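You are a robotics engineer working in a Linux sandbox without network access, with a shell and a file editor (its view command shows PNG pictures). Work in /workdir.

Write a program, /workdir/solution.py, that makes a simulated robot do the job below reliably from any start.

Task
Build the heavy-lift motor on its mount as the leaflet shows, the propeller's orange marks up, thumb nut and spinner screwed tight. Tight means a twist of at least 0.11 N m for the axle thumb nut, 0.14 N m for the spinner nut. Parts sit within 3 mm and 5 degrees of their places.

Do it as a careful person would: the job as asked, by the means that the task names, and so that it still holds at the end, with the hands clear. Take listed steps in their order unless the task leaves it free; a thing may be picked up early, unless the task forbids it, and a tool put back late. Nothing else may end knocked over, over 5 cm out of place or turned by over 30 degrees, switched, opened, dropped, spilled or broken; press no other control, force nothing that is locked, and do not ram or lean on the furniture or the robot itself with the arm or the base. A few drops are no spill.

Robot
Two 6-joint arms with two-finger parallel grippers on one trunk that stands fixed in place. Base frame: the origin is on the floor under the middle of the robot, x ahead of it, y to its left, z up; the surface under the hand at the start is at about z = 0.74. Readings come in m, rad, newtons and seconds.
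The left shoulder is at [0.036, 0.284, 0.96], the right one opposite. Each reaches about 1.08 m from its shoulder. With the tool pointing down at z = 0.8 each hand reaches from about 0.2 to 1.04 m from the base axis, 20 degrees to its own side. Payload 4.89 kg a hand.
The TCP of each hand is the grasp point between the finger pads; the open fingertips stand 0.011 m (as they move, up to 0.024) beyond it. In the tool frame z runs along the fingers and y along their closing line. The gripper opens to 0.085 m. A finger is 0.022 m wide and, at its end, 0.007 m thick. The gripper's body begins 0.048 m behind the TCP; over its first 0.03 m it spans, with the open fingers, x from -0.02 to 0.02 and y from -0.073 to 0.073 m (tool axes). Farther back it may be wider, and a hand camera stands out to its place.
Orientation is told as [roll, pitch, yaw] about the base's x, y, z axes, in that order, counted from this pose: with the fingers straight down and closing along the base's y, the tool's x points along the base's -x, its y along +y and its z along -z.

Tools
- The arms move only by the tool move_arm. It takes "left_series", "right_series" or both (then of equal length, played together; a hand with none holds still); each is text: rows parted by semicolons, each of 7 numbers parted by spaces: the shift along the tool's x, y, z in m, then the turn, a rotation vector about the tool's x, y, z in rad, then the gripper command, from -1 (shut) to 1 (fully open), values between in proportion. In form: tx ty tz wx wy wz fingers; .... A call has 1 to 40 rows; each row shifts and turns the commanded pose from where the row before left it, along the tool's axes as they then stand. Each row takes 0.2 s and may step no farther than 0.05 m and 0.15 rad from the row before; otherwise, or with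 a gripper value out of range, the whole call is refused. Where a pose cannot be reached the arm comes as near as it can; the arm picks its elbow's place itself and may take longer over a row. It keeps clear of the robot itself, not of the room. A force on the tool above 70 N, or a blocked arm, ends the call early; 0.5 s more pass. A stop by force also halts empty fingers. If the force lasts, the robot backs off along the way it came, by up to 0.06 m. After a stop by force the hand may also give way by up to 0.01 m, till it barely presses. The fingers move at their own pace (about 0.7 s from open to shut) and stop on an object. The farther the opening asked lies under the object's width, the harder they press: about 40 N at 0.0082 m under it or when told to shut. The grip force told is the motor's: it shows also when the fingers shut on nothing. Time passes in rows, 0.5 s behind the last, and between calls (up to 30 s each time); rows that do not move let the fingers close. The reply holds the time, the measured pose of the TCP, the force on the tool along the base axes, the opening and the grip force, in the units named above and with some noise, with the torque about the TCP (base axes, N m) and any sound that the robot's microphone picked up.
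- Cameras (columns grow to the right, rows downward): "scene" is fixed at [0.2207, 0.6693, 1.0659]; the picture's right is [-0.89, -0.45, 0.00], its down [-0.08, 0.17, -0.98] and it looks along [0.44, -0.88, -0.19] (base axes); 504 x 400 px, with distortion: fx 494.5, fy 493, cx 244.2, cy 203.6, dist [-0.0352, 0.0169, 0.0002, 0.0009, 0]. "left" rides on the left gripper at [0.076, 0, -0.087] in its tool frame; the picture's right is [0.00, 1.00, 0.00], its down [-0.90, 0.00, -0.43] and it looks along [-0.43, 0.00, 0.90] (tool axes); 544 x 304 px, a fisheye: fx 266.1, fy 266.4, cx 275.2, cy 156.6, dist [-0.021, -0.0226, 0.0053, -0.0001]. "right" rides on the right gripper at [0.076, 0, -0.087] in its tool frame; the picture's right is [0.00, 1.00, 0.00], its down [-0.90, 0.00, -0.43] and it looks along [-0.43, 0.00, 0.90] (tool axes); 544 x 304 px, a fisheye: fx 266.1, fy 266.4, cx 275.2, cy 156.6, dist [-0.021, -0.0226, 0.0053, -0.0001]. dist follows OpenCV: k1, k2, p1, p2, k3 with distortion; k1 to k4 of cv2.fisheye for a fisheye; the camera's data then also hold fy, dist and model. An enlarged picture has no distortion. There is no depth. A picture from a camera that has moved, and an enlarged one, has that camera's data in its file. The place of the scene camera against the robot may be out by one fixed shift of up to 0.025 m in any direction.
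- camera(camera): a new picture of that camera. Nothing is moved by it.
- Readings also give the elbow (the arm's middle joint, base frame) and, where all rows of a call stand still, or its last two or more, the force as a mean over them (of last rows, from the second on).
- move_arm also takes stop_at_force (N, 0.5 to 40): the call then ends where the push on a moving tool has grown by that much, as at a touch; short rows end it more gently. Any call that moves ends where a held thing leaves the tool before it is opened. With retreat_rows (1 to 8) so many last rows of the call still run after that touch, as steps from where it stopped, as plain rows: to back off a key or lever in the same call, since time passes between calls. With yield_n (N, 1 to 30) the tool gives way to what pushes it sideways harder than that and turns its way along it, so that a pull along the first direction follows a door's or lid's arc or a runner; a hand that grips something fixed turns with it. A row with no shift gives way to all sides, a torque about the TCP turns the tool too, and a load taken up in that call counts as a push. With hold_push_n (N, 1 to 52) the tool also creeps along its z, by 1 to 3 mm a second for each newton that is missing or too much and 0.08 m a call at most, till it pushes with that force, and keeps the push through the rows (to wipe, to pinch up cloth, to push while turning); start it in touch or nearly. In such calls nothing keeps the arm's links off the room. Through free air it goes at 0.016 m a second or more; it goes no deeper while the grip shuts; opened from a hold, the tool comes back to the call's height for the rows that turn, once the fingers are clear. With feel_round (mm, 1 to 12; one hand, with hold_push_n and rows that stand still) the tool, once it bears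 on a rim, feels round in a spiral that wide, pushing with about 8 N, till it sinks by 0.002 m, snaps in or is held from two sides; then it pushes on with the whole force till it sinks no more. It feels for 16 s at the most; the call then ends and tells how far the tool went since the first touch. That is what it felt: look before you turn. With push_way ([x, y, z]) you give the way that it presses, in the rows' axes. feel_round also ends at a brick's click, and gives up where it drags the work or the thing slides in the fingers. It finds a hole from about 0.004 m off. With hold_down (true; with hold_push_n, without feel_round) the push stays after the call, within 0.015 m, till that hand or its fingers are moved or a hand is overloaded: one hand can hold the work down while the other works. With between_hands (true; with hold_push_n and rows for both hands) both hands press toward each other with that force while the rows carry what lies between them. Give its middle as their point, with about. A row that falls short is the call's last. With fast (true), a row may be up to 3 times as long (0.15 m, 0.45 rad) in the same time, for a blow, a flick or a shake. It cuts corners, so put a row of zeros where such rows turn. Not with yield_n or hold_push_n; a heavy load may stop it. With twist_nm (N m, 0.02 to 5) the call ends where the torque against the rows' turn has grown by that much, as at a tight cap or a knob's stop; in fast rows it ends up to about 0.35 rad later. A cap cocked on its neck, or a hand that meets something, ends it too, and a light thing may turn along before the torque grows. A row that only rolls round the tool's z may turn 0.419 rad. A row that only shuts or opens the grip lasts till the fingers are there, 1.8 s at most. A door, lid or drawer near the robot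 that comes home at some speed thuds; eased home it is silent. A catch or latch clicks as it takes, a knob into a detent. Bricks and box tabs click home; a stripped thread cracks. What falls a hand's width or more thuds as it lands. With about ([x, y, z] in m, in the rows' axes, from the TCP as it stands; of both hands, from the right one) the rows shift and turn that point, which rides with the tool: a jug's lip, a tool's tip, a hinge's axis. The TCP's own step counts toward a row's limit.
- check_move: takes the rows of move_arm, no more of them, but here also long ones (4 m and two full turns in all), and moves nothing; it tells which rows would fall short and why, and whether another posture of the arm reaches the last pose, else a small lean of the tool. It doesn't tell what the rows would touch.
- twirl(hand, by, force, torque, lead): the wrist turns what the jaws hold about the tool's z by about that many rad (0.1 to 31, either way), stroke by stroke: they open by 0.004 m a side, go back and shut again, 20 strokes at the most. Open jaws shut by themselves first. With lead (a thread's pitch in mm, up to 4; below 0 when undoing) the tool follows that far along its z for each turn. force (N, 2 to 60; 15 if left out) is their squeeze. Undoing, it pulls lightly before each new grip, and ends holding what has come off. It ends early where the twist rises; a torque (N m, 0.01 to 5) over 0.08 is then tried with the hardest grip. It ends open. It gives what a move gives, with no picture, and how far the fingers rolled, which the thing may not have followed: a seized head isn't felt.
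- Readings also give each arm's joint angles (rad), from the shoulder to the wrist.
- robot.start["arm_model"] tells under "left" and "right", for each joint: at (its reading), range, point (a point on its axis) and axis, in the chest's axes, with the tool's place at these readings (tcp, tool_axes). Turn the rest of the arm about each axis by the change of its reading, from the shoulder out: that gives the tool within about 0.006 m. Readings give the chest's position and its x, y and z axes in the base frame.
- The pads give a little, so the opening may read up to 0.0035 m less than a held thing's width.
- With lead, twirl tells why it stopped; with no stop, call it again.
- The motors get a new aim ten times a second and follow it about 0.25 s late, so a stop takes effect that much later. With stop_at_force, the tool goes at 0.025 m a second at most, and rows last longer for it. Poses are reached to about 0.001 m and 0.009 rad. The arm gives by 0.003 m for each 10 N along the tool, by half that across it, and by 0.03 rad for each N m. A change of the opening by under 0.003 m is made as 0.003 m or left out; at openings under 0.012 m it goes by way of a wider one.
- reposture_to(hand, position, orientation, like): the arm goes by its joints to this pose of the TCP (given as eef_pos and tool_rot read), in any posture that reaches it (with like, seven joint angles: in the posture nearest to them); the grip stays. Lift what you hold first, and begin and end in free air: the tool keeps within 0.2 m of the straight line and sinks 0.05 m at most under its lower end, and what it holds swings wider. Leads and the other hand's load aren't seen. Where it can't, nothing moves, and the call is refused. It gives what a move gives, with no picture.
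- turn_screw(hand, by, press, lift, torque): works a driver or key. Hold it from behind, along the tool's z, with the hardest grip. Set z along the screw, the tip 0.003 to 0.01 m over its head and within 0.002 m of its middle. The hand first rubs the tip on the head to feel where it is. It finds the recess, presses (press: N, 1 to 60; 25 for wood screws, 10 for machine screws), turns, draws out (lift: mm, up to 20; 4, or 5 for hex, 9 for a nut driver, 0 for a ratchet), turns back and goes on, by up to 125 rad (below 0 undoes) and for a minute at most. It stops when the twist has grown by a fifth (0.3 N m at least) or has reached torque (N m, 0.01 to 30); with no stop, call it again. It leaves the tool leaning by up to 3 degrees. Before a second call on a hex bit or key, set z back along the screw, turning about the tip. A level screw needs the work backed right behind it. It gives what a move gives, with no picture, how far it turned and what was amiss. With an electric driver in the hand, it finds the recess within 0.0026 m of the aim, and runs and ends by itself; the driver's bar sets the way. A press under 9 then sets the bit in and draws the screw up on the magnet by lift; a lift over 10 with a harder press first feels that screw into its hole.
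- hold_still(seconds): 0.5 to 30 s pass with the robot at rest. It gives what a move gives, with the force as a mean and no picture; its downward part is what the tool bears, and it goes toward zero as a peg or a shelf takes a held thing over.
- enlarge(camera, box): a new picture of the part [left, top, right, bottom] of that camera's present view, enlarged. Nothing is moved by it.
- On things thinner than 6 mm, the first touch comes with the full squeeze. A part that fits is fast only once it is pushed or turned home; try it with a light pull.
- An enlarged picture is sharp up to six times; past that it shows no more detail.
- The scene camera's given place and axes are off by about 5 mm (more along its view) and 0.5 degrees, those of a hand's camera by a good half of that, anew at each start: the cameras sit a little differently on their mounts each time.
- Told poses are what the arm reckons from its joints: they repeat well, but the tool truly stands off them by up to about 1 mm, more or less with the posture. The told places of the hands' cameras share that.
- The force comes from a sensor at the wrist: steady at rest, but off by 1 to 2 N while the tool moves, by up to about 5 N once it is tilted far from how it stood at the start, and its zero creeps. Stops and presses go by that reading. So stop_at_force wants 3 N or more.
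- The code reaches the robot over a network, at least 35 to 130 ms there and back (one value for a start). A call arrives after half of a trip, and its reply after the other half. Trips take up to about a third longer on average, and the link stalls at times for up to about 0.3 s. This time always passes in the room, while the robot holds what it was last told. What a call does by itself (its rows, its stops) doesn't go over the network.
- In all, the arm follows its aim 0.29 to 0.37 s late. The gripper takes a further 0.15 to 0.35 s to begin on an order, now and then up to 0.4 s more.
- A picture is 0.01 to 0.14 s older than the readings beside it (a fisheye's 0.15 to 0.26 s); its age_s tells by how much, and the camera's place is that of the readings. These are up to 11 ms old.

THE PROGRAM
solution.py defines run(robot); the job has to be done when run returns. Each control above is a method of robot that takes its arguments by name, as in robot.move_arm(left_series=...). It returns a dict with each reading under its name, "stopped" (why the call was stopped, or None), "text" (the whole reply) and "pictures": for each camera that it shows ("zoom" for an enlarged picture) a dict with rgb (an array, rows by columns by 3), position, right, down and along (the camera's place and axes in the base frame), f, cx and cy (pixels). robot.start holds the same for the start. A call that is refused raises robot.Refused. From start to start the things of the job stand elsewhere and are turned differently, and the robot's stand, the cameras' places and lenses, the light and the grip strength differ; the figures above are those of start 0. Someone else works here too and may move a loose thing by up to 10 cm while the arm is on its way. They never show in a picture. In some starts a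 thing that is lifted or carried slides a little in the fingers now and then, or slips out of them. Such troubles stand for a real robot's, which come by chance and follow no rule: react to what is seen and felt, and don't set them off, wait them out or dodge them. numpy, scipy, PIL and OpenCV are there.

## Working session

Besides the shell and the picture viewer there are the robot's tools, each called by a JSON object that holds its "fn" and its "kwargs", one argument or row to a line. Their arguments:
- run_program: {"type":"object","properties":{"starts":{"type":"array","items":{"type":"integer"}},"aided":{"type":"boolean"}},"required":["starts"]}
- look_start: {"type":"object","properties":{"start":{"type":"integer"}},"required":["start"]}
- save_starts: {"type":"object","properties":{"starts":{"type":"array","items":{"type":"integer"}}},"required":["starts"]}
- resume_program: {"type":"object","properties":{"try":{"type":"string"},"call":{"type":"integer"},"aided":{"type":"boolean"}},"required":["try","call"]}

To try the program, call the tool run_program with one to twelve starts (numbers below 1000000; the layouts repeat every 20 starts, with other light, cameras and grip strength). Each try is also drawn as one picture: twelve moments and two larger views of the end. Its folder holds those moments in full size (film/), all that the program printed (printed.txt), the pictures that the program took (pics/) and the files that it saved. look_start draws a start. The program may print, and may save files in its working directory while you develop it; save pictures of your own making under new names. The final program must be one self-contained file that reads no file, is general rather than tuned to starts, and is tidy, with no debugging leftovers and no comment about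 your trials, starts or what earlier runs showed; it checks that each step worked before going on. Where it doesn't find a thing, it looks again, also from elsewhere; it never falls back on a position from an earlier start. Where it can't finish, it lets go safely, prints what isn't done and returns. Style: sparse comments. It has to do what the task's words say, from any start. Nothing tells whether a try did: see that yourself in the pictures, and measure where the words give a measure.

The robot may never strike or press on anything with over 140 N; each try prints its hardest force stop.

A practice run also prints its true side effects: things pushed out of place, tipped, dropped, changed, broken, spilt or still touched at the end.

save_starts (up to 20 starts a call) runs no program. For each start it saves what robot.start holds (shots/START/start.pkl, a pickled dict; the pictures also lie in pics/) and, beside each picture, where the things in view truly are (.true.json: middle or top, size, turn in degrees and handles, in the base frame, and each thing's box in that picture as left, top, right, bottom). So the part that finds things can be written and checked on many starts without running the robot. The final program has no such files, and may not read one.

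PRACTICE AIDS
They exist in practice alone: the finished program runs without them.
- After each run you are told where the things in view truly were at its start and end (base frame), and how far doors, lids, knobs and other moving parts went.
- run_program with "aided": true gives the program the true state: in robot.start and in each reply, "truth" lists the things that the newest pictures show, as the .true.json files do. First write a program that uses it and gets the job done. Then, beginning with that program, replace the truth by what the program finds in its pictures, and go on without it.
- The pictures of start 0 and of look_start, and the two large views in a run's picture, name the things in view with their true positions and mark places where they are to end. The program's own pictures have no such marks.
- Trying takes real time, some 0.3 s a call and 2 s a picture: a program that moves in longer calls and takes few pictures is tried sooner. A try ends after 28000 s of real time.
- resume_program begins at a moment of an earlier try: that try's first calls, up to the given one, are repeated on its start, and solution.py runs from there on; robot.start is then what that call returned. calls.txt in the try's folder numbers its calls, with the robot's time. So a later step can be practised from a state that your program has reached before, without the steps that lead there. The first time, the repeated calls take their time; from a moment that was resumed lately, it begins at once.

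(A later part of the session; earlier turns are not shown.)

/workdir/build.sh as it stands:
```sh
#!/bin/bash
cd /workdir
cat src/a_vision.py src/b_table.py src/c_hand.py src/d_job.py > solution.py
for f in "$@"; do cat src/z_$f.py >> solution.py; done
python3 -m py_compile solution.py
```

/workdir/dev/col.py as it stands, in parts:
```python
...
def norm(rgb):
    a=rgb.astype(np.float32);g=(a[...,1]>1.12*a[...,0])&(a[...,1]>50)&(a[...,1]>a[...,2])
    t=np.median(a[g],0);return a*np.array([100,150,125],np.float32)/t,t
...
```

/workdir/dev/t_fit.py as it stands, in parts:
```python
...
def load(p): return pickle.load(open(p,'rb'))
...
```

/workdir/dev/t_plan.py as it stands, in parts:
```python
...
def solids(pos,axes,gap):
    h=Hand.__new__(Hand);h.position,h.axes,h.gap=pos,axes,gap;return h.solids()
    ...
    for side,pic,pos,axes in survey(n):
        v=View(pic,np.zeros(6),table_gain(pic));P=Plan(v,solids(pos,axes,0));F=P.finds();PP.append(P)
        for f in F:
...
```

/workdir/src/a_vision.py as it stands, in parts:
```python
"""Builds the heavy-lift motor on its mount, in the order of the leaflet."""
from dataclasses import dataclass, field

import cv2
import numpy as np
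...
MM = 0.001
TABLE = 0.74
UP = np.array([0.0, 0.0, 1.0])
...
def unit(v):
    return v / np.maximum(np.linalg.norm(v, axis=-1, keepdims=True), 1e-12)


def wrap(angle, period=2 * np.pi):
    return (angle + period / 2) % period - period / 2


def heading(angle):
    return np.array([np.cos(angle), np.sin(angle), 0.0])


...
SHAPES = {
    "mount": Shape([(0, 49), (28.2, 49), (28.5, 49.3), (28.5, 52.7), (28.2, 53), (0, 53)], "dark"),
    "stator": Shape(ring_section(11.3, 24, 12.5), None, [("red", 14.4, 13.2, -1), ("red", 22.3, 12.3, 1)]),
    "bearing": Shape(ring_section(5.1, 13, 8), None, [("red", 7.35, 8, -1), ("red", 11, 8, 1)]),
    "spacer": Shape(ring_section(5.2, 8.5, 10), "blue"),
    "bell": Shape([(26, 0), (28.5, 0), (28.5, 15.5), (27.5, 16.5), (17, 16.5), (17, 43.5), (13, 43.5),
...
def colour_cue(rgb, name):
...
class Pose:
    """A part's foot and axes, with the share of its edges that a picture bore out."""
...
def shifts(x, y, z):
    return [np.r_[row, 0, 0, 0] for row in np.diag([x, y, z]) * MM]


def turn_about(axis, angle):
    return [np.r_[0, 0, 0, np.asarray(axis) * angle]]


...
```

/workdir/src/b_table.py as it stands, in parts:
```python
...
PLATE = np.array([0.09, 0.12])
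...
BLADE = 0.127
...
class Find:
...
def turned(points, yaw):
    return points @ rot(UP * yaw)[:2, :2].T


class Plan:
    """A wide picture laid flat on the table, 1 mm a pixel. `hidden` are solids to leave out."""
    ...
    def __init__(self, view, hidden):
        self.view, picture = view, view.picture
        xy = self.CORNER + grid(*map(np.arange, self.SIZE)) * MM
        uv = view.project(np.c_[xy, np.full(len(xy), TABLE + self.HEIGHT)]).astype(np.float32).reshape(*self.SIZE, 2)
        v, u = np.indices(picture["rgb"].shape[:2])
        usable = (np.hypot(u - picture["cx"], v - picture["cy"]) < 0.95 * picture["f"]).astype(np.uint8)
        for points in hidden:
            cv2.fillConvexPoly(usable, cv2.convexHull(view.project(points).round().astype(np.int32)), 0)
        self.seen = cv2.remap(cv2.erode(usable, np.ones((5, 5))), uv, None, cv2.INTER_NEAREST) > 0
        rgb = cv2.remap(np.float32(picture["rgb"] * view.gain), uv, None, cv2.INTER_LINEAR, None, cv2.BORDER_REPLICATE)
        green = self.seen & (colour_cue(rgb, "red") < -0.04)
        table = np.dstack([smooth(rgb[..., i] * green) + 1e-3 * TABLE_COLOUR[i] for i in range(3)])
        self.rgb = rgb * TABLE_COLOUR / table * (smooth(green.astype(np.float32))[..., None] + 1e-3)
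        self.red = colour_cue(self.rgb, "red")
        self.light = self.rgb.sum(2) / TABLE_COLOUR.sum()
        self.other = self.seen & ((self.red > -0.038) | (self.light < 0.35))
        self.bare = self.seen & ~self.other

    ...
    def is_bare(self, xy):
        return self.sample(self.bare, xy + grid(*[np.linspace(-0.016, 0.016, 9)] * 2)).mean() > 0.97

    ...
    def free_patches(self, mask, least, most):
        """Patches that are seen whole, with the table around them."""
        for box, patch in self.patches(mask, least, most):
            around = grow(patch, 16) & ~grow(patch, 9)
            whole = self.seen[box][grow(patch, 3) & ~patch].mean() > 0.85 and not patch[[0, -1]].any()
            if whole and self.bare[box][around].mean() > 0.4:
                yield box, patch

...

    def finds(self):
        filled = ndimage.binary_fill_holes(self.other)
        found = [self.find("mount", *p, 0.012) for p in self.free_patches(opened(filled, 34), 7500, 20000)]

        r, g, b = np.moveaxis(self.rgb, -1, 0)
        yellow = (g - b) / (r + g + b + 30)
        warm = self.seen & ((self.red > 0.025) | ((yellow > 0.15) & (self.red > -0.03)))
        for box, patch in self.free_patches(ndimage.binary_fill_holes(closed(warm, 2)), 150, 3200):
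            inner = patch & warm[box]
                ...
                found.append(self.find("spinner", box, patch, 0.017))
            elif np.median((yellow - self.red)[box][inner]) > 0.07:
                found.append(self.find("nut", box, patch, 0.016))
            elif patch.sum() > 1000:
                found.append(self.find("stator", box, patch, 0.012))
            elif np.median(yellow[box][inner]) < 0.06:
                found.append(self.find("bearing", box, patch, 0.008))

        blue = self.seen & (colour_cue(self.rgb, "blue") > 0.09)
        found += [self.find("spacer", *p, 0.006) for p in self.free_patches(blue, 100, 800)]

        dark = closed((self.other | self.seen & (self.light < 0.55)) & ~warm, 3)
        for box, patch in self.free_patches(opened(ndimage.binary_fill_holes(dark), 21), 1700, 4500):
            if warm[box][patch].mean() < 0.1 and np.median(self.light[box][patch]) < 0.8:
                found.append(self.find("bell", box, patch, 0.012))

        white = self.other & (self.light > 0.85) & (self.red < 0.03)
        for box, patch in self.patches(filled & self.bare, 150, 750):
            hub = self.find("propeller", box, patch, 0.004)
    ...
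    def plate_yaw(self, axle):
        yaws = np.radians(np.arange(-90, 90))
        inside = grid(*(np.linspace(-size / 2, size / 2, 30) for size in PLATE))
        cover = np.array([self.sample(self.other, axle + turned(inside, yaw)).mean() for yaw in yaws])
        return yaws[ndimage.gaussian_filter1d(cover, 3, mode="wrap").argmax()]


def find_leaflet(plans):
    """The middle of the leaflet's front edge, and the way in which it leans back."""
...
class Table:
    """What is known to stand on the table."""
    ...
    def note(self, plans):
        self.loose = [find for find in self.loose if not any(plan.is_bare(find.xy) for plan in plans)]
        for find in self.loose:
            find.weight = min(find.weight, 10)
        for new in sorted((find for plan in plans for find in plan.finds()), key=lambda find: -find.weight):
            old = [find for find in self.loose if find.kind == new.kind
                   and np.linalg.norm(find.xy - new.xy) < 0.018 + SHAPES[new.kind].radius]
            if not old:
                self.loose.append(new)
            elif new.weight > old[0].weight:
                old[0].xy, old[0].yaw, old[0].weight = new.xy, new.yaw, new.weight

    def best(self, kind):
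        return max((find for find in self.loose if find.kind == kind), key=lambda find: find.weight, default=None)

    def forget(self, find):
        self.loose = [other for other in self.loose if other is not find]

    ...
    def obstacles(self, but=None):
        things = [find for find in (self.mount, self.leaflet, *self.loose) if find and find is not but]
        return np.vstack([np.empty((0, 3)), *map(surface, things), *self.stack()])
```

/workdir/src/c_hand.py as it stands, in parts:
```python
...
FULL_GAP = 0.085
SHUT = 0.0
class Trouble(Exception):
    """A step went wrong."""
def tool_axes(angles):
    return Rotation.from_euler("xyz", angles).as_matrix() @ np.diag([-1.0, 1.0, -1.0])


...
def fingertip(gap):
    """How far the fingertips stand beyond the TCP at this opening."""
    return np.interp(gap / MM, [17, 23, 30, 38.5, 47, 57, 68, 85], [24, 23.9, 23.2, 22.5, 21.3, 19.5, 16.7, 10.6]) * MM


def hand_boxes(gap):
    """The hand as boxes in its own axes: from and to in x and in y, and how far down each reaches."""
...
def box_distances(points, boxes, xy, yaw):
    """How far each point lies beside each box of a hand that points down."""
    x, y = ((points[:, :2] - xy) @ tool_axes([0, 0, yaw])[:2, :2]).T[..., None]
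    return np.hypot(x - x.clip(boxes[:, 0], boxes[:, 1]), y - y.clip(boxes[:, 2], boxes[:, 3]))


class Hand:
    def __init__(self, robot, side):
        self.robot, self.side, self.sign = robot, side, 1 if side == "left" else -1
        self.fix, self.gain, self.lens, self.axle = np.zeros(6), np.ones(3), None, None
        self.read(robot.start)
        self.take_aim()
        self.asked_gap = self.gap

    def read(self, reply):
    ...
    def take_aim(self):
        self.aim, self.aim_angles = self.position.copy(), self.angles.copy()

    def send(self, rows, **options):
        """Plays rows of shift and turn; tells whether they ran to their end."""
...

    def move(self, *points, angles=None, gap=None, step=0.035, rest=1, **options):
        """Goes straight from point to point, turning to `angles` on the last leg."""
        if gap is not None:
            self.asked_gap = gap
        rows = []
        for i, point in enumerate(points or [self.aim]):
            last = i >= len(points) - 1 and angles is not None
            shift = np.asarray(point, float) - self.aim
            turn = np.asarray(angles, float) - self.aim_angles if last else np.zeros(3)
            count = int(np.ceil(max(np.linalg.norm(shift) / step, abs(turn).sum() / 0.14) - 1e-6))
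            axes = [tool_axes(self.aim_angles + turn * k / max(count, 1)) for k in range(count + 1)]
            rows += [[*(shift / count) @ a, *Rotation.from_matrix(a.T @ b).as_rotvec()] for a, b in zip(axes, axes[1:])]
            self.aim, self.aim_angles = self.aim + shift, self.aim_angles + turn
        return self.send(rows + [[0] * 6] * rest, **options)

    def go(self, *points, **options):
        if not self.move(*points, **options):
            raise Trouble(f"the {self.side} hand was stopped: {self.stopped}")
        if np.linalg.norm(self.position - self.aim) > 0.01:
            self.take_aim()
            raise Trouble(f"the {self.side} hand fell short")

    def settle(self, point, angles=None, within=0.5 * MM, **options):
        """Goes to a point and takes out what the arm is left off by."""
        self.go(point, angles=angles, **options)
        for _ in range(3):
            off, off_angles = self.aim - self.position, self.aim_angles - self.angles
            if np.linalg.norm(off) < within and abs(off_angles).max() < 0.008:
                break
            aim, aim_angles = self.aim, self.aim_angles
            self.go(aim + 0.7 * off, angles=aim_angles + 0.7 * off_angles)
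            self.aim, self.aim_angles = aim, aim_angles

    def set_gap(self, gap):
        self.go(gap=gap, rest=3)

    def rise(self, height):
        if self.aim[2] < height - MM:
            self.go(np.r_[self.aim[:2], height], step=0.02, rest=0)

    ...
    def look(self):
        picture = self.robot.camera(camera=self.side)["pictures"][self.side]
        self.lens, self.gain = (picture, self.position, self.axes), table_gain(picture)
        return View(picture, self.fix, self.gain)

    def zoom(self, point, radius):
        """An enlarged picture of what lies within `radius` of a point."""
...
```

```bash
cd /workdir && python3 - <<'EOF'
s=open('src/c_hand.py').read()
i=s.index('    def move(self');j=s.index('    def go(self')
s=s[:i]+'''    def rows_to(self, point, angles, step):
        shift, turn = np.asarray(point, float) - self.aim, np.asarray(angles, float) - self.aim_angles
        count = int(np.ceil(max(np.linalg.norm(shift) / step, abs(turn).sum() / 0.14) - 1e-6))
        axes = [tool_axes(self.aim_angles + turn * k / max(count, 1)) for k in range(count + 1)]
        self.aim, self.aim_angles = self.aim + shift, self.aim_angles + turn
        return [[*(shift / count) @ a, *Rotation.from_matrix(a.T @ b).as_rotvec()] for a, b in zip(axes, axes[1:])]

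    def move(self, point=None, angles=None, via=(), gap=None, step=0.035, rest=1, **options):
        """Goes to a pose in straight lines, by way of the poses in `via`."""
        if gap is not None:
            self.asked_gap = gap
        goal = (self.aim if point is None else point, self.aim_angles if angles is None else angles)
        rows = [row for pose in (*via, goal) for row in self.rows_to(*pose, step)]
        return self.send(rows + [[0] * 6] * rest, **options)

'''+s[j:]
s=s.replace('''    def go(self, *points, **options):
        if not self.move(*points, **options):''','''    def go(self, *pose, **options):
        if not self.move(*pose, **options):''')
s=s.replace('''    def set_gap(self, gap):''','''    def ceiling(self, xy):
        """The greatest height at which the hand, pointing down, reaches this place."""
        return 0.718 + np.sqrt(max(0.805 ** 2 - (np.linalg.norm(xy - self.base) - 0.1) ** 2, 0))

    def set_gap(self, gap):''')
s=s.replace('''        self.fix, self.gain, self.lens, self.axle = np.zeros(6), np.ones(3), None, None
''','''        self.base = np.array(robot.start["arm_model"][side]["point"][0][:2])
        self.fix, self.gain, self.lens, self.axle, self.load = np.zeros(6), np.ones(3), None, None, None
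''')
open('src/c_hand.py','w').write(s)
s=open('src/b_table.py').read()
s=s.replace('''        self.loose = [find for find in self.loose if not any(plan.is_bare(find.xy) for plan in plans)]
        for find in self.loose:
            find.weight = min(find.weight, 10)
        for new in sorted((find for plan in plans for find in plan.finds()), key=lambda find: -find.weight):
''','''        self.loose = [find for find in self.loose if not any(plan.is_bare(find.xy) for plan in plans)]
        for find in self.loose:
            find.weight = min(find.weight, 10)
        for new in sorted((find for plan in plans for find in plan.finds), key=lambda find: -find.weight):
            if new.kind == "mount" or self.on_plate(new.xy):
                continue
''')
s=s.replace('''    def best(self, kind):''','''    def on_plate(self, xy):
        return (abs(turned(xy - self.mount.xy, -self.mount.yaw)) < PLATE / 2).all()

    def best(self, kind):''')
s=s.replace('''    def finds(self):''','''    @cached_property
    def finds(self):''')
open('src/b_table.py','w').write(s)
s=open('src/a_vision.py').read()
s=s.replace('from dataclasses import dataclass, field\n','from dataclasses import dataclass, field\nfrom functools import cached_property\n')
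open('src/a_vision.py','w').write(s)
EOF
sed -i 's/P.finds()/P.finds/' dev/t_plan.py
cat > src/d_job.py <<'EOF'


# ---------------------------------------------------------------- the job

@dataclass
class Step:
    name: str
    kind: str
    width: float  # where the fingers hold it
    grip: float  # of the fingertips over its foot
    seat: float  # of its foot over the table, when it is home
    lead: float = 0.0  # mm a turn
    twist: float = 0.0  # N m that count as tight

    @property
    def shape(self):
        return SHAPES[self.kind]


STEPS = [
    Step("stator", "stator", 0.048, 0.002, 0.053),
    Step("lower bearing", "bearing", 0.026, 0.001, 0.068),
    Step("spacer", "spacer", 0.017, 0.001, 0.076),
    Step("upper bearing", "bearing", 0.026, 0.001, 0.086),
    Step("rotor bell", "bell", 0.034, 0.024, 0.0535),
    Step("thumb nut", "nut", 0.023, 0.016, 0.098, 1.25, 0.11),
    Step("propeller", "propeller", 0.040, 0.001, 0.097),
    Step("spinner", "spinner", 0.035, 0.006, 0.105, 1.5, 0.14),
]
AXLE_TOP = 0.105
HIGH = 1.06
SURVEY = [((0.40, 0.14), (0.40, -0.24)), ((0.56, 0.30), (0.56, -0.40)), ((0.72, 0.14), (0.72, -0.22))]
WIDER_SURVEY = [((0.32, 0.36), (0.32, -0.42)), ((0.56, 0.10), (0.56, -0.22)), ((0.78, 0.36), (0.78, -0.44))]


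@dataclass
class Load:
    """A part in the fingers, with its pose in the axes of the hand's camera."""
    step: Step
    pose: Pose

    def seen_in(self, view):
        return Pose(view.eye + view.axes @ self.pose.foot, view.axes @ self.pose.axes)

    @staticmethod
    def of(step, view, pose):
        return Load(step, Pose((pose.foot - view.eye) @ view.axes, view.axes.T @ pose.axes))


def down(yaw):
    return np.array([0.0, 0.0, yaw])


class Job:
    def __init__(self, robot):
        self.robot, self.table = robot, Table()
        self.hands = [Hand(robot, "left"), Hand(robot, "right")]
        self.blade_yaw = None

    # Getting about

    def other(self, hand):
        return self.hands[hand is self.hands[0]]

    def nearest(self, xy):
        return min(self.hands, key=lambda hand: np.linalg.norm(xy - hand.base))

    def lowest(self, points, boxes, xy, yaw):
        """The height under which the hand would come near something here."""
        near = box_distances(points, boxes, xy, yaw) < 0.012
        return np.max(np.where(near, points[:, 2:] + boxes[:, 4], TABLE + boxes[:, 4])) + 0.022

    def travel(self, hand, goal, yaw, gap=None):
        """Takes the hand to a pose, over or round what stands in the way."""
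        points, boxes = self.table.obstacles(), hand_boxes(max(hand.gap, gap or 0))
        if hand.load:
            step = hand.load.step
            long = BLADE if step.kind == "propeller" else step.shape.radius
            boxes = np.vstack([boxes, (-long, long, -step.shape.radius, step.shape.radius, fingertip(hand.gap) + step.grip)])
        start, end = np.r_[hand.aim, hand.aim_angles[2]], np.r_[goal, yaw]
        back = min(start[0], end[0], self.table.mount.xy[0] if self.table.mount else 1)
        ways = []
        for knots in ([start, end], [start, np.r_[back, start[1:]], np.r_[back, end[1:]], end]):
            way = np.vstack([start, *(np.linspace(a, b, int(max(np.hypot(*(b - a)[:2]) / 0.025, abs(b - a)[3] / 0.13)) + 2)[1:]
                                      for a, b in zip(knots, knots[1:]))])
            floor = np.array([self.lowest(points, boxes, p[:2], p[3]) for p in way])
            ceiling = np.array([hand.ceiling(p[:2]) for p in way])
            way[:, 2] = np.maximum(way[:, 2], floor.max()).clip(max=ceiling)
            ways.append((np.max(floor - ceiling).clip(min=0) * 100 + way[:, 2].mean() + 0.01 * len(knots), way))
        way = min(ways, key=lambda way: way[0])[1]
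        hand.go(way[0, :3], step=0.02, rest=0)
        hand.go(goal, down(yaw), via=[(p[:3], down(p[3])) for p in way], gap=gap)

    def park(self, hand):
        place = np.array([0.42, 0.55 * hand.sign, HIGH])
        if np.linalg.norm(hand.aim - place) > 0.02:
            self.travel(hand, place, 0.0)

    def call_up(self, hand):
        self.park(self.other(hand))
        return hand

    # Looking

    def plan(self, hand):
        stack = [np.vstack([solid, solid * (1, 1, 0) + UP * TABLE]) for solid in self.table.stack()]
        return Plan(hand.look(), hand.solids() + stack)

    def survey(self, places):
        plans = []
        for hand in self.hands:
            self.travel(hand, np.r_[hand.aim[:2].clip(max=(0.6, 1)), HIGH], 0.0, FULL_GAP)
        for pair in places:
            for hand, xy in sorted(zip(self.hands, pair), key=lambda item: item[0].sign * (item[0].aim[1] - item[1][1])):
                hand.go(np.r_[xy, HIGH], down(0))
                plans.append(self.plan(hand))
        if not self.table.mount:
            mounts = [find for plan in plans for find in plan.finds if find.kind == "mount"]
            self.table.mount = max(mounts, key=lambda find: find.weight, default=None)
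        self.table.leaflet = find_leaflet(plans) or self.table.leaflet
        if self.table.mount:
            self.table.note(plans)

    def search(self, wanted, name):
        for places in (SURVEY, WIDER_SURVEY):
            if not wanted():
                self.survey(places)
        if not wanted():
            raise Trouble(f"the {name} was not found")
        return wanted()

    def calibrate(self, hand):
        mount = self.table.mount
        for yaws in ((0.0, 1.4, -1.4), (0.3, -1.1, 1.7)):
            pictures = []
            self.travel(hand, np.r_[mount.xy, min(0.97, hand.ceiling(mount.xy))], yaws[0], FULL_GAP)
            hand.look()
            for height, turns in ((hand.aim[2], yaws), (0.89, yaws[::-1])):
                for yaw in turns:
                    hand.go(np.r_[mount.xy, height], down(yaw), rest=2)
                    pictures.append(hand.zoom(np.r_[mount.xy, TABLE + 0.051], 0.05).picture)
            result = calibrate(pictures, mount.xy)
            if result:
                hand.fix, hand.axle = result
                mount.xy = hand.axle
                return
        raise Trouble("the mount could not be measured")

    def look_over(self, hand, xy):
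        place = np.array(xy)
        while hand.ceiling(place) < 0.97:
            place += 0.01 * unit(hand.base - place)
        points, boxes = self.table.obstacles(), hand_boxes(FULL_GAP)
        while self.lowest(points, boxes, place, 0.0) > 0.97:
            place[0] -= 0.01
        self.travel(hand, np.r_[place, 0.97], 0.0, FULL_GAP)
        plan = self.plan(hand)
        self.table.note([plan])
        return plan

    # Taking a part

    def room(self, points, step, xy, yaw):
        """How near the hand comes to other things when it takes a part."""
        boxes = hand_boxes(step.width + 0.014)
        height = TABLE + step.grip + fingertip(step.width)
        low = points[:, 2:] > height - boxes[:, 4] - 0.004
        return np.where(low, box_distances(points, boxes, xy, yaw), 1).min()

    def grasp_yaws(self, step, find):
        """Ways to turn the hand for a part, the best first."""
        points = self.table.obstacles(but=find)
        yaws = wrap(find.yaw + np.array([0, np.pi])) if step.kind == "propeller" else np.radians(np.arange(-130, 131, 10))
        return sorted(yaws, key=lambda yaw: 0.002 * abs(yaw) - min(self.room(points, step, find.xy, yaw), 0.018))

    def grasp(self, hand, step, find, yaw):
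        shape, height = step.shape, TABLE + step.grip + fingertip(step.width)
        above = TABLE + shape.height + 0.045
        self.travel(hand, np.r_[find.xy, above], yaw, step.width + 0.014)
        view = hand.zoom(np.r_[find.xy, TABLE + shape.height / 2], shape.radius + 0.022)
        pose = fit(view, shape, Pose(np.r_[find.xy, TABLE]), shifts(10, 10, 0.05), reach=10)
        if pose.match < 0.45:
            return False
        find.xy = pose.foot[:2]
        hand.settle(np.r_[find.xy, above])
        if not hand.move(np.r_[find.xy, height], step=0.005, stop_at_force=6) and hand.position[2] > height + 2 * MM:
            return False
        hand.set_gap(SHUT)
        view = hand.zoom(pose.place(UP * shape.height / 2), shape.radius + 0.012)
        pose = fit(view, shape, pose, shifts(3, 3, 0.05), reach=4)
        if abs(hand.gap - step.width) > 0.0035 or pose.match < 0.3 or np.linalg.norm(pose.foot[:2] - hand.position[:2]) > 0.003:
            hand.set_gap(step.width + 0.014)
            return False
        hand.load = Load.of(step, view, pose)
        self.table.forget(find)
        return True

    def fetch(self, step):
        tried = []
        for _ in range(8):
            find = self.search(lambda: self.table.best(step.kind), step.name)
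            hand = self.call_up(self.nearest(find.xy))
            self.look_over(hand, find.xy)
            if find not in self.table.loose:
                continue
            yaws = self.grasp_yaws(step, find)
            fresh = [yaw for yaw in yaws if all(abs(yaw - old) > 0.5 for was, old in tried if was is find)]
            tried.append((find, (fresh or yaws)[0]))
            if self.grasp(hand, step, *tried[-1]):
                return hand
            if sum(was is find for was, _ in tried) >= 3:
                self.table.forget(find)
        raise Trouble(f"the {step.name} could not be taken up")

    # Putting it on

    def top(self):
        return max([AXLE_TOP] + [seat + SHAPES[find.kind].height for find, seat in self.table.built])

    def held_pose(self, hand):
        step = hand.load.step
        view = hand.zoom(hand.position + hand.axes[:, 2] * (fingertip(hand.gap) + step.grip - step.shape.height / 2),
                         step.shape.radius + 0.016)
        x, y, z = hand.axes.T
        freedom = [np.r_[x * 2 * MM, 0, 0, 0], np.r_[y * 0.3 * MM, 0, 0, 0], np.r_[z * 0.5 * MM, 0, 0, 0]] + turn_about(y, 0.02)
        fit(view, step.shape, hand.load.seen_in(view), freedom, reach=6)
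        return hand.load.seen_in(view)

    def lower(self, hand, step):
        yaw = 0.0
        if step.kind == "propeller":
            yaw = self.blade_yaw = wrap(self.table.mount.yaw + np.pi / 2 - hand.aim_angles[2], np.pi) + hand.aim_angles[2]
        hang = fingertip(hand.gap) + step.grip
        self.travel(hand, np.r_[hand.axle, TABLE + self.top() + 0.022 + hang], yaw)
        hand.settle(hand.aim)
        offset = hand.position - self.held_pose(hand).foot
        hand.settle(np.r_[hand.axle, TABLE + self.top() + 0.004] + offset, step=0.01)
        hand.move(np.r_[hand.axle, TABLE + step.seat - 0.004] + offset, step=0.002, stop_at_force=4 if step.lead else 6)
        height = hand.position[2] - offset[2] - TABLE
        note("lowered", step.name, round((height - step.seat) / MM, 1), hand.force, hand.stopped)

    def screw(self, hand, step):
        for _ in range(4):
            hand.read(self.robot.twirl(hand=hand.side, by=31, force=15, torque=1.5 * step.twist, lead=step.lead))
            hand.take_aim()
            hand.asked_gap = hand.gap
            if hand.stopped:
                return
        raise Trouble(f"the {step.name} does not get tight")

    def hold_bell(self, hand):
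        angles = np.array([0, -1.1, wrap(self.blade_yaw - np.pi / 2, np.pi)])
        way = tool_axes(angles)[:, 2]
        grip = np.r_[hand.axle, TABLE + 0.065] - 0.008 * way
        via = [(np.r_[hand.axle - 0.2 * heading(angles[2])[:2] + (0, 0.2 * hand.sign), 1.0], angles * (1, 0.5, 1)),
               (grip - 0.09 * way + 0.06 * UP, angles)]
        hand.go(grip - 0.07 * way, angles, via=via, gap=FULL_GAP)
        hand.go(grip, step=0.005, stop_at_force=8)
        hand.set_gap(SHUT)
        return [(grip - 0.07 * way, angles), *via[::-1]]

    def check_seat(self, hand, step):
        self.travel(hand, np.r_[hand.axle, TABLE + self.top() + 0.045], 0.0, step.width + 0.03)
        seat = Pose(np.r_[hand.axle, TABLE + step.seat])
        view = hand.zoom(seat.place(UP * step.shape.height / 2), step.shape.radius + 0.025)
        pose = fit(view, step.shape, seat, shifts(0.2, 0.2, 3))
        note("seat", step.name, (pose.foot - seat.foot) / MM, pose.match)

    def build(self, step):
        hand = self.fetch(step)
        self.lower(hand, step)
        if step.kind == "spinner":
            way_out = self.hold_bell(self.other(hand))
            self.screw(hand, step)
            self.other(hand).set_gap(FULL_GAP)
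            self.other(hand).go(*way_out[-1], via=way_out[:-1])
        elif step.lead:
            self.screw(hand, step)
        hand.set_gap(step.width + 0.012)
        hand.load = None
        self.table.built.append((Find(step.kind, hand.axle, yaw=self.blade_yaw or 0.0), step.seat))
        hand.rise(TABLE + self.top() + 0.045)
        self.check_seat(hand, step)

    def do_all(self):
        mount = self.search(lambda: self.table.mount, "mount")
        for hand in self.hands:
            self.calibrate(self.call_up(hand))
        mount.yaw = self.look_over(hand, mount.xy + (0.03, 0)).plate_yaw(mount.xy)
        for step in STEPS:
            self.build(step)
        for hand in self.hands:
            self.park(hand)


def note(*words):
    pass


def run(robot):
    Job(robot).do_all()
EOF
cat > src/z_dbg.py <<'EOF'


import pickle, sys, time, traceback
np.set_printoptions(precision=4, suppress=True, linewidth=250)
_log = open("log.txt", "w", buffering=1)
_fits, _state = [], {"truth": None, "n": 0, "t": 0}
_run, _fit = run, fit


def note(*words):
    print("#", *words, file=_log)


def _who():
    names = [f.name for f in traceback.extract_stack()[:-2] if f.name not in ("run", "do_all", "send", "move", "go", "call", "<module>")]
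    return ">".join(names[-3:])


class Spy:
    def __init__(self, robot):
        self.robot, self.start, self.Refused = robot, robot.start, robot.Refused
        self.seen = {}

    def __getattr__(self, name):
        def call(**k):
            r = getattr(self.robot, name)(**k)
            _state["n"] += 1
            side = k.get("hand") or k.get("camera") or ("left" if "left_series" in k else "right")
            line = f"{_state['n']} {name[:5]} {side[0]} {_who()}"
            if name not in ("camera", "enlarge", "check_move"):
                g = lambda key: r[f"{side}_{key}"]
                line += f" t{r['time']} {g('eef_pos')} {g('tool_rot')} F{g('force')} T{g('torque')[2]} gap {g('finger_gap')} {g('grip_force')}"
                if r["stopped"]:
                    line += " STOP " + r["stopped"]
                extra = [l for l in r["text"].split("\n") if not l.startswith(("time", "left", "right", "chest", "stopped"))]
                if extra:
                    line += " ++ " + " | ".join(extra)
            elif r.get("truth"):
                _state["truth"] = r["truth"]
                for t in r["truth"]:
                    key = (t["name"], tuple(t["centre"]), t["tilt"])
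                    if key not in self.seen and t["name"] != "leaflet":
                        self.seen[key] = 1
                        line += f" <{t['name'].split()[-1]} {t['centre']} z{t['foot_top_z']} y{t['yaw']} tilt {t['tilt']}>"
            print(line.replace(", ", ","), file=_log)
            return r
        return call


def fit(view, shape, pose, freedom, reach=0):
    out = _fit(view, shape, pose, freedom, reach)
    kind = [k for k in SHAPES if SHAPES[k] is shape][0]
    who = _who()
    if kind != "mount":
        note("fit", kind, who.split(">")[-1], "moved", ((out.foot - pose.foot) / MM).round(1), "at", out.foot, "tilt %.1f match %.2f" % (np.degrees(out.tilt), out.match))
        u = np.c_[view.picture["right"], view.picture["down"], view.picture["along"]]
        hand = sys._getframe(1).f_locals.get("hand")
        _fits.append(dict(n=_state["n"], who=who, kind=kind, picture=view.picture, eye=view.eye, axes=view.axes, gain=view.gain, truth=_state["truth"],
                          start=(pose.foot, pose.axes), out=(out.foot, out.axes, out.match), freedom=freedom, reach=reach,
                          hand=hand and (hand.position, hand.axes, hand.gap, hand.axle)))
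    return out


def run(robot):
    t = time.time()
    try:
        _run(Spy(robot))
    except Exception:
        traceback.print_exc(file=_log)
        print(traceback.format_exc()[-600:])
    finally:
        pickle.dump(_fits, open("fits.pkl", "wb"))
        note("real time", time.time() - t)
EOF
./build.sh dbg
```

```text
(no output)
```

{"fn": "run_program", "kwargs": {
  "starts": [20],
  "aided": true
}}

```text
start 20: the program ran to its end; ended at 0 s after 0 calls; force stops 0; side effects: none; picture: runs/013_start20/film.png
truly, at the start (base frame, m): wound stator middle [0.537, -0.125, 0.747], turned 132.0 degrees; ball bearing middle [0.766, 0.215, 0.744], turned 156.0 degrees; bearing spacer middle [0.701, -0.004, 0.745], turned -33.0 degrees; ball bearing middle [0.508, 0.081, 0.744], turned -27.0 degrees; rotor bell middle [0.599, 0.126, 0.769], turned 80.0 degrees; two-blade propeller middle [0.57, -0.358, 0.744], turned 98.0 degrees; axle thumb nut middle [0.67, 0.171, 0.753], turned -62.0 degrees; spinner nut middle [0.69, -0.17, 0.758], turned 135.0 degrees; leaflet middle [0.926, -0.006, 0.873], turned -90.0 degrees
truly, at the end (base frame, m): wound stator middle [0.537, -0.125, 0.747], turned 132.0 degrees; ball bearing middle [0.766, 0.215, 0.744], turned 156.0 degrees; bearing spacer middle [0.701, -0.004, 0.745], turned -33.0 degrees; ball bearing middle [0.508, 0.081, 0.744], turned -27.0 degrees; rotor bell middle [0.599, 0.126, 0.769], turned 80.0 degrees; two-blade propeller middle [0.57, -0.358, 0.744], turned 98.0 degrees; axle thumb nut middle [0.67, 0.171, 0.753], turned -62.0 degrees; spinner nut middle [0.69, -0.17, 0.758], turned 135.0 degrees; leaflet middle [0.926, -0.006, 0.873], turned -90.0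 degrees
    return _wrapreduction(a, np.maximum, 'max', axis, None, out,
                          keepdims=keepdims, initial=initial, where=where)
    return ufunc.reduce(obj, axis, dtype, out, **passkwargs)
           ~~~~~~~~~~~~^^^^^^^^^^^^^^^^^^^^^^^^^^^^^^^^^^^^^
ValueError: zero-size array to reduction operation maximum which has no identity
```

```bash
cd /workdir && python3 - <<'EOF'
s=open('src/d_job.py').read()
s=s.replace("return np.max(np.where(near, points[:, 2:] + boxes[:, 4], TABLE + boxes[:, 4])) + 0.022","return np.max(points[:, 2:] + boxes[:, 4], where=near, initial=TABLE + boxes[:, 4].max()) + 0.022")
open('src/d_job.py','w').write(s)
s=open('src/z_dbg.py').read()
s=s.replace("print(traceback.format_exc()[-600:])","print([l.strip()[-90:] for l in traceback.format_exc().split('\\n') if 'solution' in l][-2:], traceback.format_exc().split('\\n')[-2])")
open('src/z_dbg.py','w').write(s)
EOF
./build.sh dbg
```

```text
(no output)
```

{"fn": "run_program", "kwargs": {
  "starts": [20],
  "aided": true
}}

```text
start 20: the program ran to its end; ended at 187 s after 111 calls; force stops 0; side effects: none; picture: runs/014_start20/film.png
truly, at the start (base frame, m): wound stator middle [0.537, -0.125, 0.747], turned 132.0 degrees; ball bearing middle [0.766, 0.215, 0.744], turned 156.0 degrees; bearing spacer middle [0.701, -0.004, 0.745], turned -33.0 degrees; ball bearing middle [0.508, 0.081, 0.744], turned -27.0 degrees; rotor bell middle [0.599, 0.126, 0.769], turned 80.0 degrees; two-blade propeller middle [0.57, -0.358, 0.744], turned 98.0 degrees; axle thumb nut middle [0.67, 0.171, 0.753], turned -62.0 degrees; spinner nut middle [0.69, -0.17, 0.758], turned 135.0 degrees; leaflet middle [0.926, -0.006, 0.873], turned -90.0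 degrees
truly, at the end (base frame, m): wound stator middle [0.625, -0.03, 0.8], turned 132.0 degrees; ball bearing middle [0.625, -0.03, 0.812], turned 156.0 degrees; bearing spacer middle [0.701, -0.004, 0.745], turned -33.0 degrees; ball bearing middle [0.508, 0.081, 0.744], turned -27.0 degrees; rotor bell middle [0.599, 0.126, 0.769], turned 80.0 degrees; two-blade propeller middle [0.57, -0.358, 0.744], turned 98.0 degrees; axle thumb nut middle [0.67, 0.171, 0.753], turned -62.0 degrees; spinner nut middle [0.69, -0.17, 0.758], turned 135.0 degrees; leaflet middle [0.926, -0.006, 0.873], turned -90.0 degrees
['File "solution.py", line 926, in build', 'File "solution.py", line 869, in fetch'] <run_path>.Trouble: the spacer could not be taken up
```

```bash
cd /workdir; sed -n '44,200p' runs/014_start20/log.txt | cut -c1-210 | grep -v "look_over>travel\|park>travel" | head -90
```

```text
44 enlar r _run_code>calibrate>zoom
46 camer r look_over>plan>look
48 camer r look_over>plan>look
49 move_ r fetch>grasp>travel t87.7 [0.5354,-0.124,0.7977] [0.0,-0.002,-0.002] F[0.4,-0.2,0.3] T0.01 gap 0.0621 0.0
50 enlar r fetch>grasp>zoom
# fit stator grasp moved [1.4 0.1 0. ] at [ 0.5381 -0.1247  0.74  ] tilt 0.0 match 0.80
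51 move_ r fetch>grasp>settle t89.0 [0.5369,-0.1245,0.7977] [0.0,-0.002,-0.002] F[-0.5,0.2,0.0] T0.0 gap 0.0621 0.1
52 move_ r fetch>grasp>settle t90.1 [0.5383,-0.1247,0.7977] [0.0,-0.002,-0.002] F[-0.5,0.2,-0.4] T0.0 gap 0.0621 0.1
53 move_ r build>fetch>grasp t92.5 [0.5386,-0.1246,0.7636] [0.0,-0.002,-0.002] F[0.2,-0.1,0.1] T-0.02 gap 0.0621 0.1
54 move_ r fetch>grasp>set_gap t94.9 [0.5386,-0.1246,0.7635] [0.0,-0.002,-0.002] F[0.1,0.2,-0.1] T-0.02 gap 0.048 25.3
55 enlar r fetch>grasp>zoom
# fit stator grasp moved [-0.  0.  0.] at [ 0.5381 -0.1247  0.74  ] tilt 0.0 match 0.69
56 move_ r build>lower>travel t97.2 [0.5377,-0.1246,0.8902] [0.0,-0.002,-0.002] F[-0.4,0.0,-1.1] T-0.05 gap 0.048 26.0
57 move_ r build>lower>travel t99.3 [0.625,-0.0296,0.8896] [0.0,-0.002,-0.002] F[0.4,-0.5,-1.4] T-0.02 gap 0.048 25.2
58 move_ r build>lower>settle t100.3 [0.6251,-0.0296,0.8904] [0.0,-0.002,-0.002] F[0.0,-0.5,-1.7] T-0.02 gap 0.048 25.4
59 move_ r build>lower>settle t101.5 [0.6251,-0.0296,0.8903] [0.0,-0.002,-0.002] F[0.4,-0.4,-1.4] T-0.01 gap 0.048 25.4
60 move_ r build>lower>settle t102.6 [0.6265,-0.0296,0.8899] [0.0,-0.002,-0.002] F[-0.3,-0.5,-1.4] T-0.02 gap 0.048 25.8
61 move_ r build>lower>settle t103.8 [0.6258,-0.0303,0.8904] [-0.006,0.005,0.007] F[0.0,0.0,-1.5] T0.0 gap 0.048 25.5
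62 enlar r lower>held_pose>zoom <stator [0.624,-0.03,0.874] z[0.867,0.881] y133.0 tilt 0>
# fit stator held_pose moved [ 0.   0.1 -0.1] at [ 0.6256 -0.0303  0.8668] tilt 0.6 match 0.81
63 move_ r build>lower>settle t105.3 [0.6258,-0.0296,0.8726] [-0.006,0.005,0.007] F[0.3,0.0,-0.9] T0.0 gap 0.048 25.8
64 move_ r _run_code>build>lower t112.1 [0.6262,-0.0299,0.8164] [0.0,0.007,0.007] F[1.0,-0.6,0.7] T0.0 gap 0.048 25.4 STOP stopped in row 31 (right hand): the force on the tool changed by as much as was asked; 
# lowered stator -0.1 [ 1.  -0.6  0.7] stopped in row 31 (right hand): the force on the tool changed by as much as was asked; the commanded pose now lies on the row's line, as far along as the tool got
65 move_ r _run_code>build>set_gap t113.9 [0.6262,-0.0299,0.8164] [0.0,0.007,0.007] F[0.3,-0.2,-0.1] T-0.01 gap 0.0605 0.0
66 move_ r _run_code>build>rise t115.4 [0.626,-0.0297,0.89] [0.0,0.007,0.007] F[0.1,-0.1,-0.3] T-0.03 gap 0.0605 0.0
67 move_ r build>check_seat>travel t116.8 [0.6256,-0.0298,0.8896] [-0.002,0.0,-0.002] F[0.0,0.0,-0.5] T-0.02 gap 0.0784 0.2
68 enlar r build>check_seat>zoom <stator [0.625,-0.03,0.8] z[0.793,0.807] y132.0 tilt 0>
# fit stator check_seat moved [-0.   0.1  0.4] at [ 0.6257 -0.0296  0.7934] tilt 0.0 match 0.76
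# seat stator [-0.0256  0.1226  0.3702] 0.7638888888888888
71 camer l look_over>plan>look
72 move_ l fetch>grasp>travel t131.6 [0.7665,0.2127,0.7945] [0.0,0.003,0.0] F[-0.2,0.1,0.4] T0.03 gap 0.0403 0.1
73 enlar l fetch>grasp>zoom
# fit bearing grasp moved [0.3 0.5 0. ] at [0.7656 0.2149 0.74  ] tilt 0.0 match 1.00
74 move_ l fetch>grasp>settle t132.9 [0.7672,0.2135,0.7942] [0.0,0.003,0.0] F[-0.4,0.0,-0.2] T0.02 gap 0.0403 0.0
75 move_ l fetch>grasp>settle t134.0 [0.7667,0.214,0.7932] [0.0,0.002,0.0] F[-0.2,0.5,0.4] T0.01 gap 0.0403 0.1
76 move_ l fetch>grasp>settle t135.2 [0.7652,0.2141,0.7934] [-0.002,-0.007,0.0] F[0.1,-0.1,0.5] T0.0 gap 0.0403 0.0
77 move_ l fetch>grasp>settle t136.3 [0.766,0.2154,0.7928] [0.0,0.004,0.0] F[-0.8,-0.3,0.0] T-0.01 gap 0.0403 0.1
78 move_ l build>fetch>grasp t138.5 [0.7655,0.2153,0.7646] [0.0,0.002,0.0] F[0.4,-0.2,1.2] T0.01 gap 0.0403 0.1
79 move_ l fetch>grasp>set_gap t140.2 [0.7655,0.2153,0.7646] [0.0,0.002,0.0] F[0.1,-0.3,1.0] T0.0 gap 0.0256 25.5
80 enlar l fetch>grasp>zoom
# fit bearing grasp moved [0.3 0.5 0. ] at [0.7659 0.2154 0.74  ] tilt 0.0 match 1.00
81 move_ l build>lower>travel t142.6 [0.7654,0.2153,0.8914] [0.0,0.004,0.0] F[0.0,0.4,-0.2] T-0.03 gap 0.0256 25.2
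82 move_ l build>lower>travel t145.9 [0.6252,-0.0296,0.891] [0.0,0.002,0.0] F[0.0,0.3,-0.1] T-0.01 gap 0.0256 25.9
83 move_ l build>lower>settle t146.9 [0.6253,-0.0295,0.891] [0.0,0.002,0.0] F[-0.1,0.4,-0.1] T0.0 gap 0.0256 26.2
84 move_ l build>lower>settle t148.0 [0.6254,-0.0296,0.892] [0.0,0.002,0.0] F[0.1,0.5,-0.7] T-0.01 gap 0.0256 26.2
85 enlar l lower>held_pose>zoom <bearing [0.625,-0.03,0.871] z[0.867,0.875] y156.0 tilt 0>
# fit bearing held_pose moved [-0.   0.   0.2] at [ 0.6261 -0.0297  0.8676] tilt 0.8 match 1.00
86 move_ l build>lower>settle t149.6 [0.6244,-0.0298,0.873] [0.0,0.002,0.0] F[0.3,0.0,0.6] T0.02 gap 0.0256 26.0
87 move_ l build>lower>settle t150.8 [0.6246,-0.03,0.8742] [0.0,0.002,0.0] F[0.3,-0.1,0.3] T0.0 gap 0.0256 25.6
88 move_ l build>lower>settle t151.9 [0.6246,-0.03,0.8741] [0.0,0.002,0.0] F[0.0,-0.1,0.3] T0.01 gap 0.0256 25.7
89 move_ l build>lower>settle t153.1 [0.6246,-0.0299,0.8731] [0.005,-0.005,0.0] F[0.1,0.0,0.2] T-0.01 gap 0.0256 25.6
90 move_ l _run_code>build>lower t158.4 [0.625,-0.03,0.8327] [0.005,-0.005,0.0] F[0.4,0.0,1.5] T0.01 gap 0.0256 25.9 STOP stopped in row 24 (left hand): the force on the tool changed by as much as was asked; th
# lowered lower bearing 0.1 [0.4 0.  1.5] stopped in row 24 (left hand): the force on the tool changed by as much as was asked; the commanded pose now lies on the row's line, as far along as the tool got
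91 move_ l _run_code>build>set_gap t160.2 [0.625,-0.03,0.8327] [0.005,-0.005,0.0] F[0.4,0.2,0.8] T0.01 gap 0.0376 0.1
92 move_ l _run_code>build>rise t161.5 [0.625,-0.03,0.8894] [0.005,-0.005,0.0] F[0.0,0.0,-0.7] T0.0 gap 0.0376 0.1
93 move_ l build>check_seat>travel t162.9 [0.6251,-0.03,0.8894] [0.0,0.002,0.0] F[-0.5,-0.5,-0.9] T-0.01 gap 0.0557 0.1
94 enlar l build>check_seat>zoom <bearing [0.625,-0.03,0.812] z[0.808,0.816] y156.0 tilt 0>
# fit bearing check_seat moved [-0.1  0.1  0.4] at [ 0.6252 -0.0298  0.8084] tilt 0.0 match 0.80
# seat lower bearing [-0.0588  0.0758  0.3811] 0.7986111111111112
97 camer r look_over>plan>look
99 camer r look_over>plan>look
101 camer r look_over>plan>look
103 camer r look_over>plan>look
105 camer r look_over>plan>look
107 camer r look_over>plan>look
109 camer r look_over>plan>look
111 camer r look_over>plan>look
Traceback (most recent call last):
  File "solution.py", line 1024, in run
    _run(Spy(robot))
    ~~~~^^^^^^^^^^^^
  File "solution.py", line 957, in run
    Job(robot).do_all()
    ~~~~~~~~~~~~~~~~~^^
  File "solution.py", line 947, in do_all
    self.build(step)
    ~~~~~~~~~~^^^^^^
  File "solution.py", line 926, in build
    hand = self.fetch(step)
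  File "solution.py", line 869, in fetch
    raise Trouble(f"the {step.name} could not be taken up")
<run_path>.Trouble: the spacer could not be taken up
# real time 106.38242769241333
```

```bash
cd /workdir && python3 - <<'EOF'
s=open('src/b_table.py').read()
s=s.replace('''        self.other = self.seen & ((self.red > -0.038) | (self.light < 0.35))
''','''        self.blue = self.seen & (colour_cue(self.rgb, "blue") > 0.09)
        self.other = self.blue | self.seen & ((self.red > -0.038) | (self.light < 0.35))
''')
s=s.replace('''        blue = self.seen & (colour_cue(self.rgb, "blue") > 0.09)
        found += [self.find("spacer", *p, 0.006) for p in self.free_patches(blue, 100, 800)]
''','''        found += [self.find("spacer", *p, 0.006) for p in self.free_patches(self.blue, 100, 800)]
''')
open('src/b_table.py','w').write(s)
s=open('src/c_hand.py').read()
i=s.index('    def settle(');j=s.index('    def ceiling(')
s=s[:i]+'''    def settle(self, point, **options):
        """Goes to a point and takes out what the arm is left off by sideways."""
        self.go(point, **options)
        for _ in range(3):
            aim, off = self.aim, (self.aim - self.position) * (1, 1, 0)
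            if np.linalg.norm(off) < 0.6 * MM:
                break
            self.go(aim + 0.7 * off)
            self.aim = aim

'''+s[j:]
open('src/c_hand.py','w').write(s)
s=open('src/d_job.py').read()
s=s.replace("        hand.settle(np.r_[find.xy, above])\n","        hand.go(np.r_[find.xy, above], rest=0)\n")
s=s.replace("        hand.settle(hand.aim)\n","")
open('src/d_job.py','w').write(s)
s=open('src/z_dbg.py').read()
s=s.replace('''line += " STOP " + r["stopped"]''','''line += " STOP " + r["stopped"].replace("the force on the tool changed by as much as was asked; the commanded pose now lies on the row's line, as far along as the tool got", "touch")''')
s=s.replace('''"call", "<module>")''','''"call", "<module>", "_run_code", "build")''').replace("names[-3:]","names[-2:]")
s=s.replace("print(\"#\", *words, file=_log)","print(\"#\", *[str(w)[:100] for w in words], file=_log)")
open('src/z_dbg.py','w').write(s)
s=open('src/d_job.py').read()
s=s.replace("hand.force, hand.stopped)","hand.force)")
open('src/d_job.py','w').write(s)
EOF
./build.sh dbg
```

```text
(no output)
```

{"fn": "run_program", "kwargs": {
  "starts": [20,21,22],
  "aided": true
}}

```text
start 20: the program ran to its end; ended at 600 s after 207 calls; force stops 0; side effects: none; picture: runs/015_start20/film.png
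truly, at the start (base frame, m): wound stator middle [0.537, -0.125, 0.747], turned 132.0 degrees; ball bearing middle [0.766, 0.215, 0.744], turned 156.0 degrees; bearing spacer middle [0.701, -0.004, 0.745], turned -33.0 degrees; ball bearing middle [0.508, 0.081, 0.744], turned -27.0 degrees; rotor bell middle [0.599, 0.126, 0.769], turned 80.0 degrees; two-blade propeller middle [0.57, -0.358, 0.744], turned 98.0 degrees; axle thumb nut middle [0.67, 0.171, 0.753], turned -62.0 degrees; spinner nut middle [0.69, -0.17, 0.758], turned 135.0 degrees; leaflet middle [0.926, -0.006, 0.873], turned -90.0 degrees
truly, at the end (base frame, m): wound stator middle [0.625, -0.03, 0.8], turned 132.0 degrees; rotor bell middle [0.625, -0.03, 0.822], turned 81.0 degrees; two-blade propeller middle [0.625, -0.029, 0.841], turned 90.0 degrees; axle thumb nut middle [0.625, -0.03, 0.851], turned -67.0 degrees; spinner nut middle [0.625, -0.03, 0.864], turned 147.0 degrees

start 21: the program ran to its end; ended at 634 s after 223 calls; force stops 0; side effects: none; picture: runs/015_start21/film.png
truly, at the start (base frame, m): wound stator middle [0.759, -0.189, 0.747], turned -94.0 degrees; ball bearing middle [0.704, 0.187, 0.744], turned -12.0 degrees; bearing spacer middle [0.571, 0.07, 0.745], turned -161.0 degrees; ball bearing middle [0.532, -0.24, 0.744], turned 170.0 degrees; rotor bell middle [0.748, 0.016, 0.769], turned 73.0 degrees; two-blade propeller middle [0.816, -0.363, 0.744], turned -150.0 degrees; axle thumb nut middle [0.544, 0.194, 0.753], turned 165.0 degrees; spinner nut middle [0.569, -0.038, 0.758], turned -47.0 degrees; leaflet middle [0.913, -0.035, 0.873], turned -91.0 degrees
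truly, at the end (base frame, m): wound stator middle [0.625, -0.13, 0.8], turned -94.0 degrees; rotor bell middle [0.625, -0.13, 0.822], turned 74.0 degrees; two-blade propeller middle [0.625, -0.13, 0.841], turned -89.0 degrees; axle thumb nut middle [0.625, -0.13, 0.851], turned 156.0 degrees; spinner nut middle [0.625, -0.13, 0.864], turned -43.0 degrees

start 22: the program ran to its end; ended at 585 s after 224 calls; force stops 0; side effects: none; picture: runs/015_start22/film.png
truly, at the start (base frame, m): wound stator middle [0.54, -0.173, 0.747], turned -164.0 degrees; ball bearing middle [0.711, 0.096, 0.744], turned 154.0 degrees; bearing spacer middle [0.413, 0.176, 0.745], turned 128.0 degrees; ball bearing middle [0.541, 0.048, 0.744], turned 72.0 degrees; rotor bell middle [0.687, 0.012, 0.769], turned 54.0 degrees; two-blade propeller middle [0.635, -0.367, 0.744], turned 165.0 degrees; axle thumb nut middle [0.419, -0.031, 0.753], turned 112.0 degrees; spinner nut middle [0.768, -0.21, 0.758], turned 176.0 degrees; leaflet middle [0.925, -0.132, 0.873], turned -90.0 degrees
truly, at the end (base frame, m): wound stator middle [0.625, -0.13, 0.8], turned -164.0 degrees; ball bearing middle [0.625, -0.13, 0.812], turned 105.0 degrees; ball bearing middle [0.625, -0.13, 0.83], turned 71.0 degrees; rotor bell middle [0.625, -0.13, 0.822], turned 54.0 degrees; two-blade propeller middle [0.625, -0.129, 0.841], turned 91.0 degrees; axle thumb nut middle [0.625, -0.13, 0.851], turned 97.0 degrees; spinner nut middle [0.625, -0.13, 0.864], turned 178.0 degrees
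```

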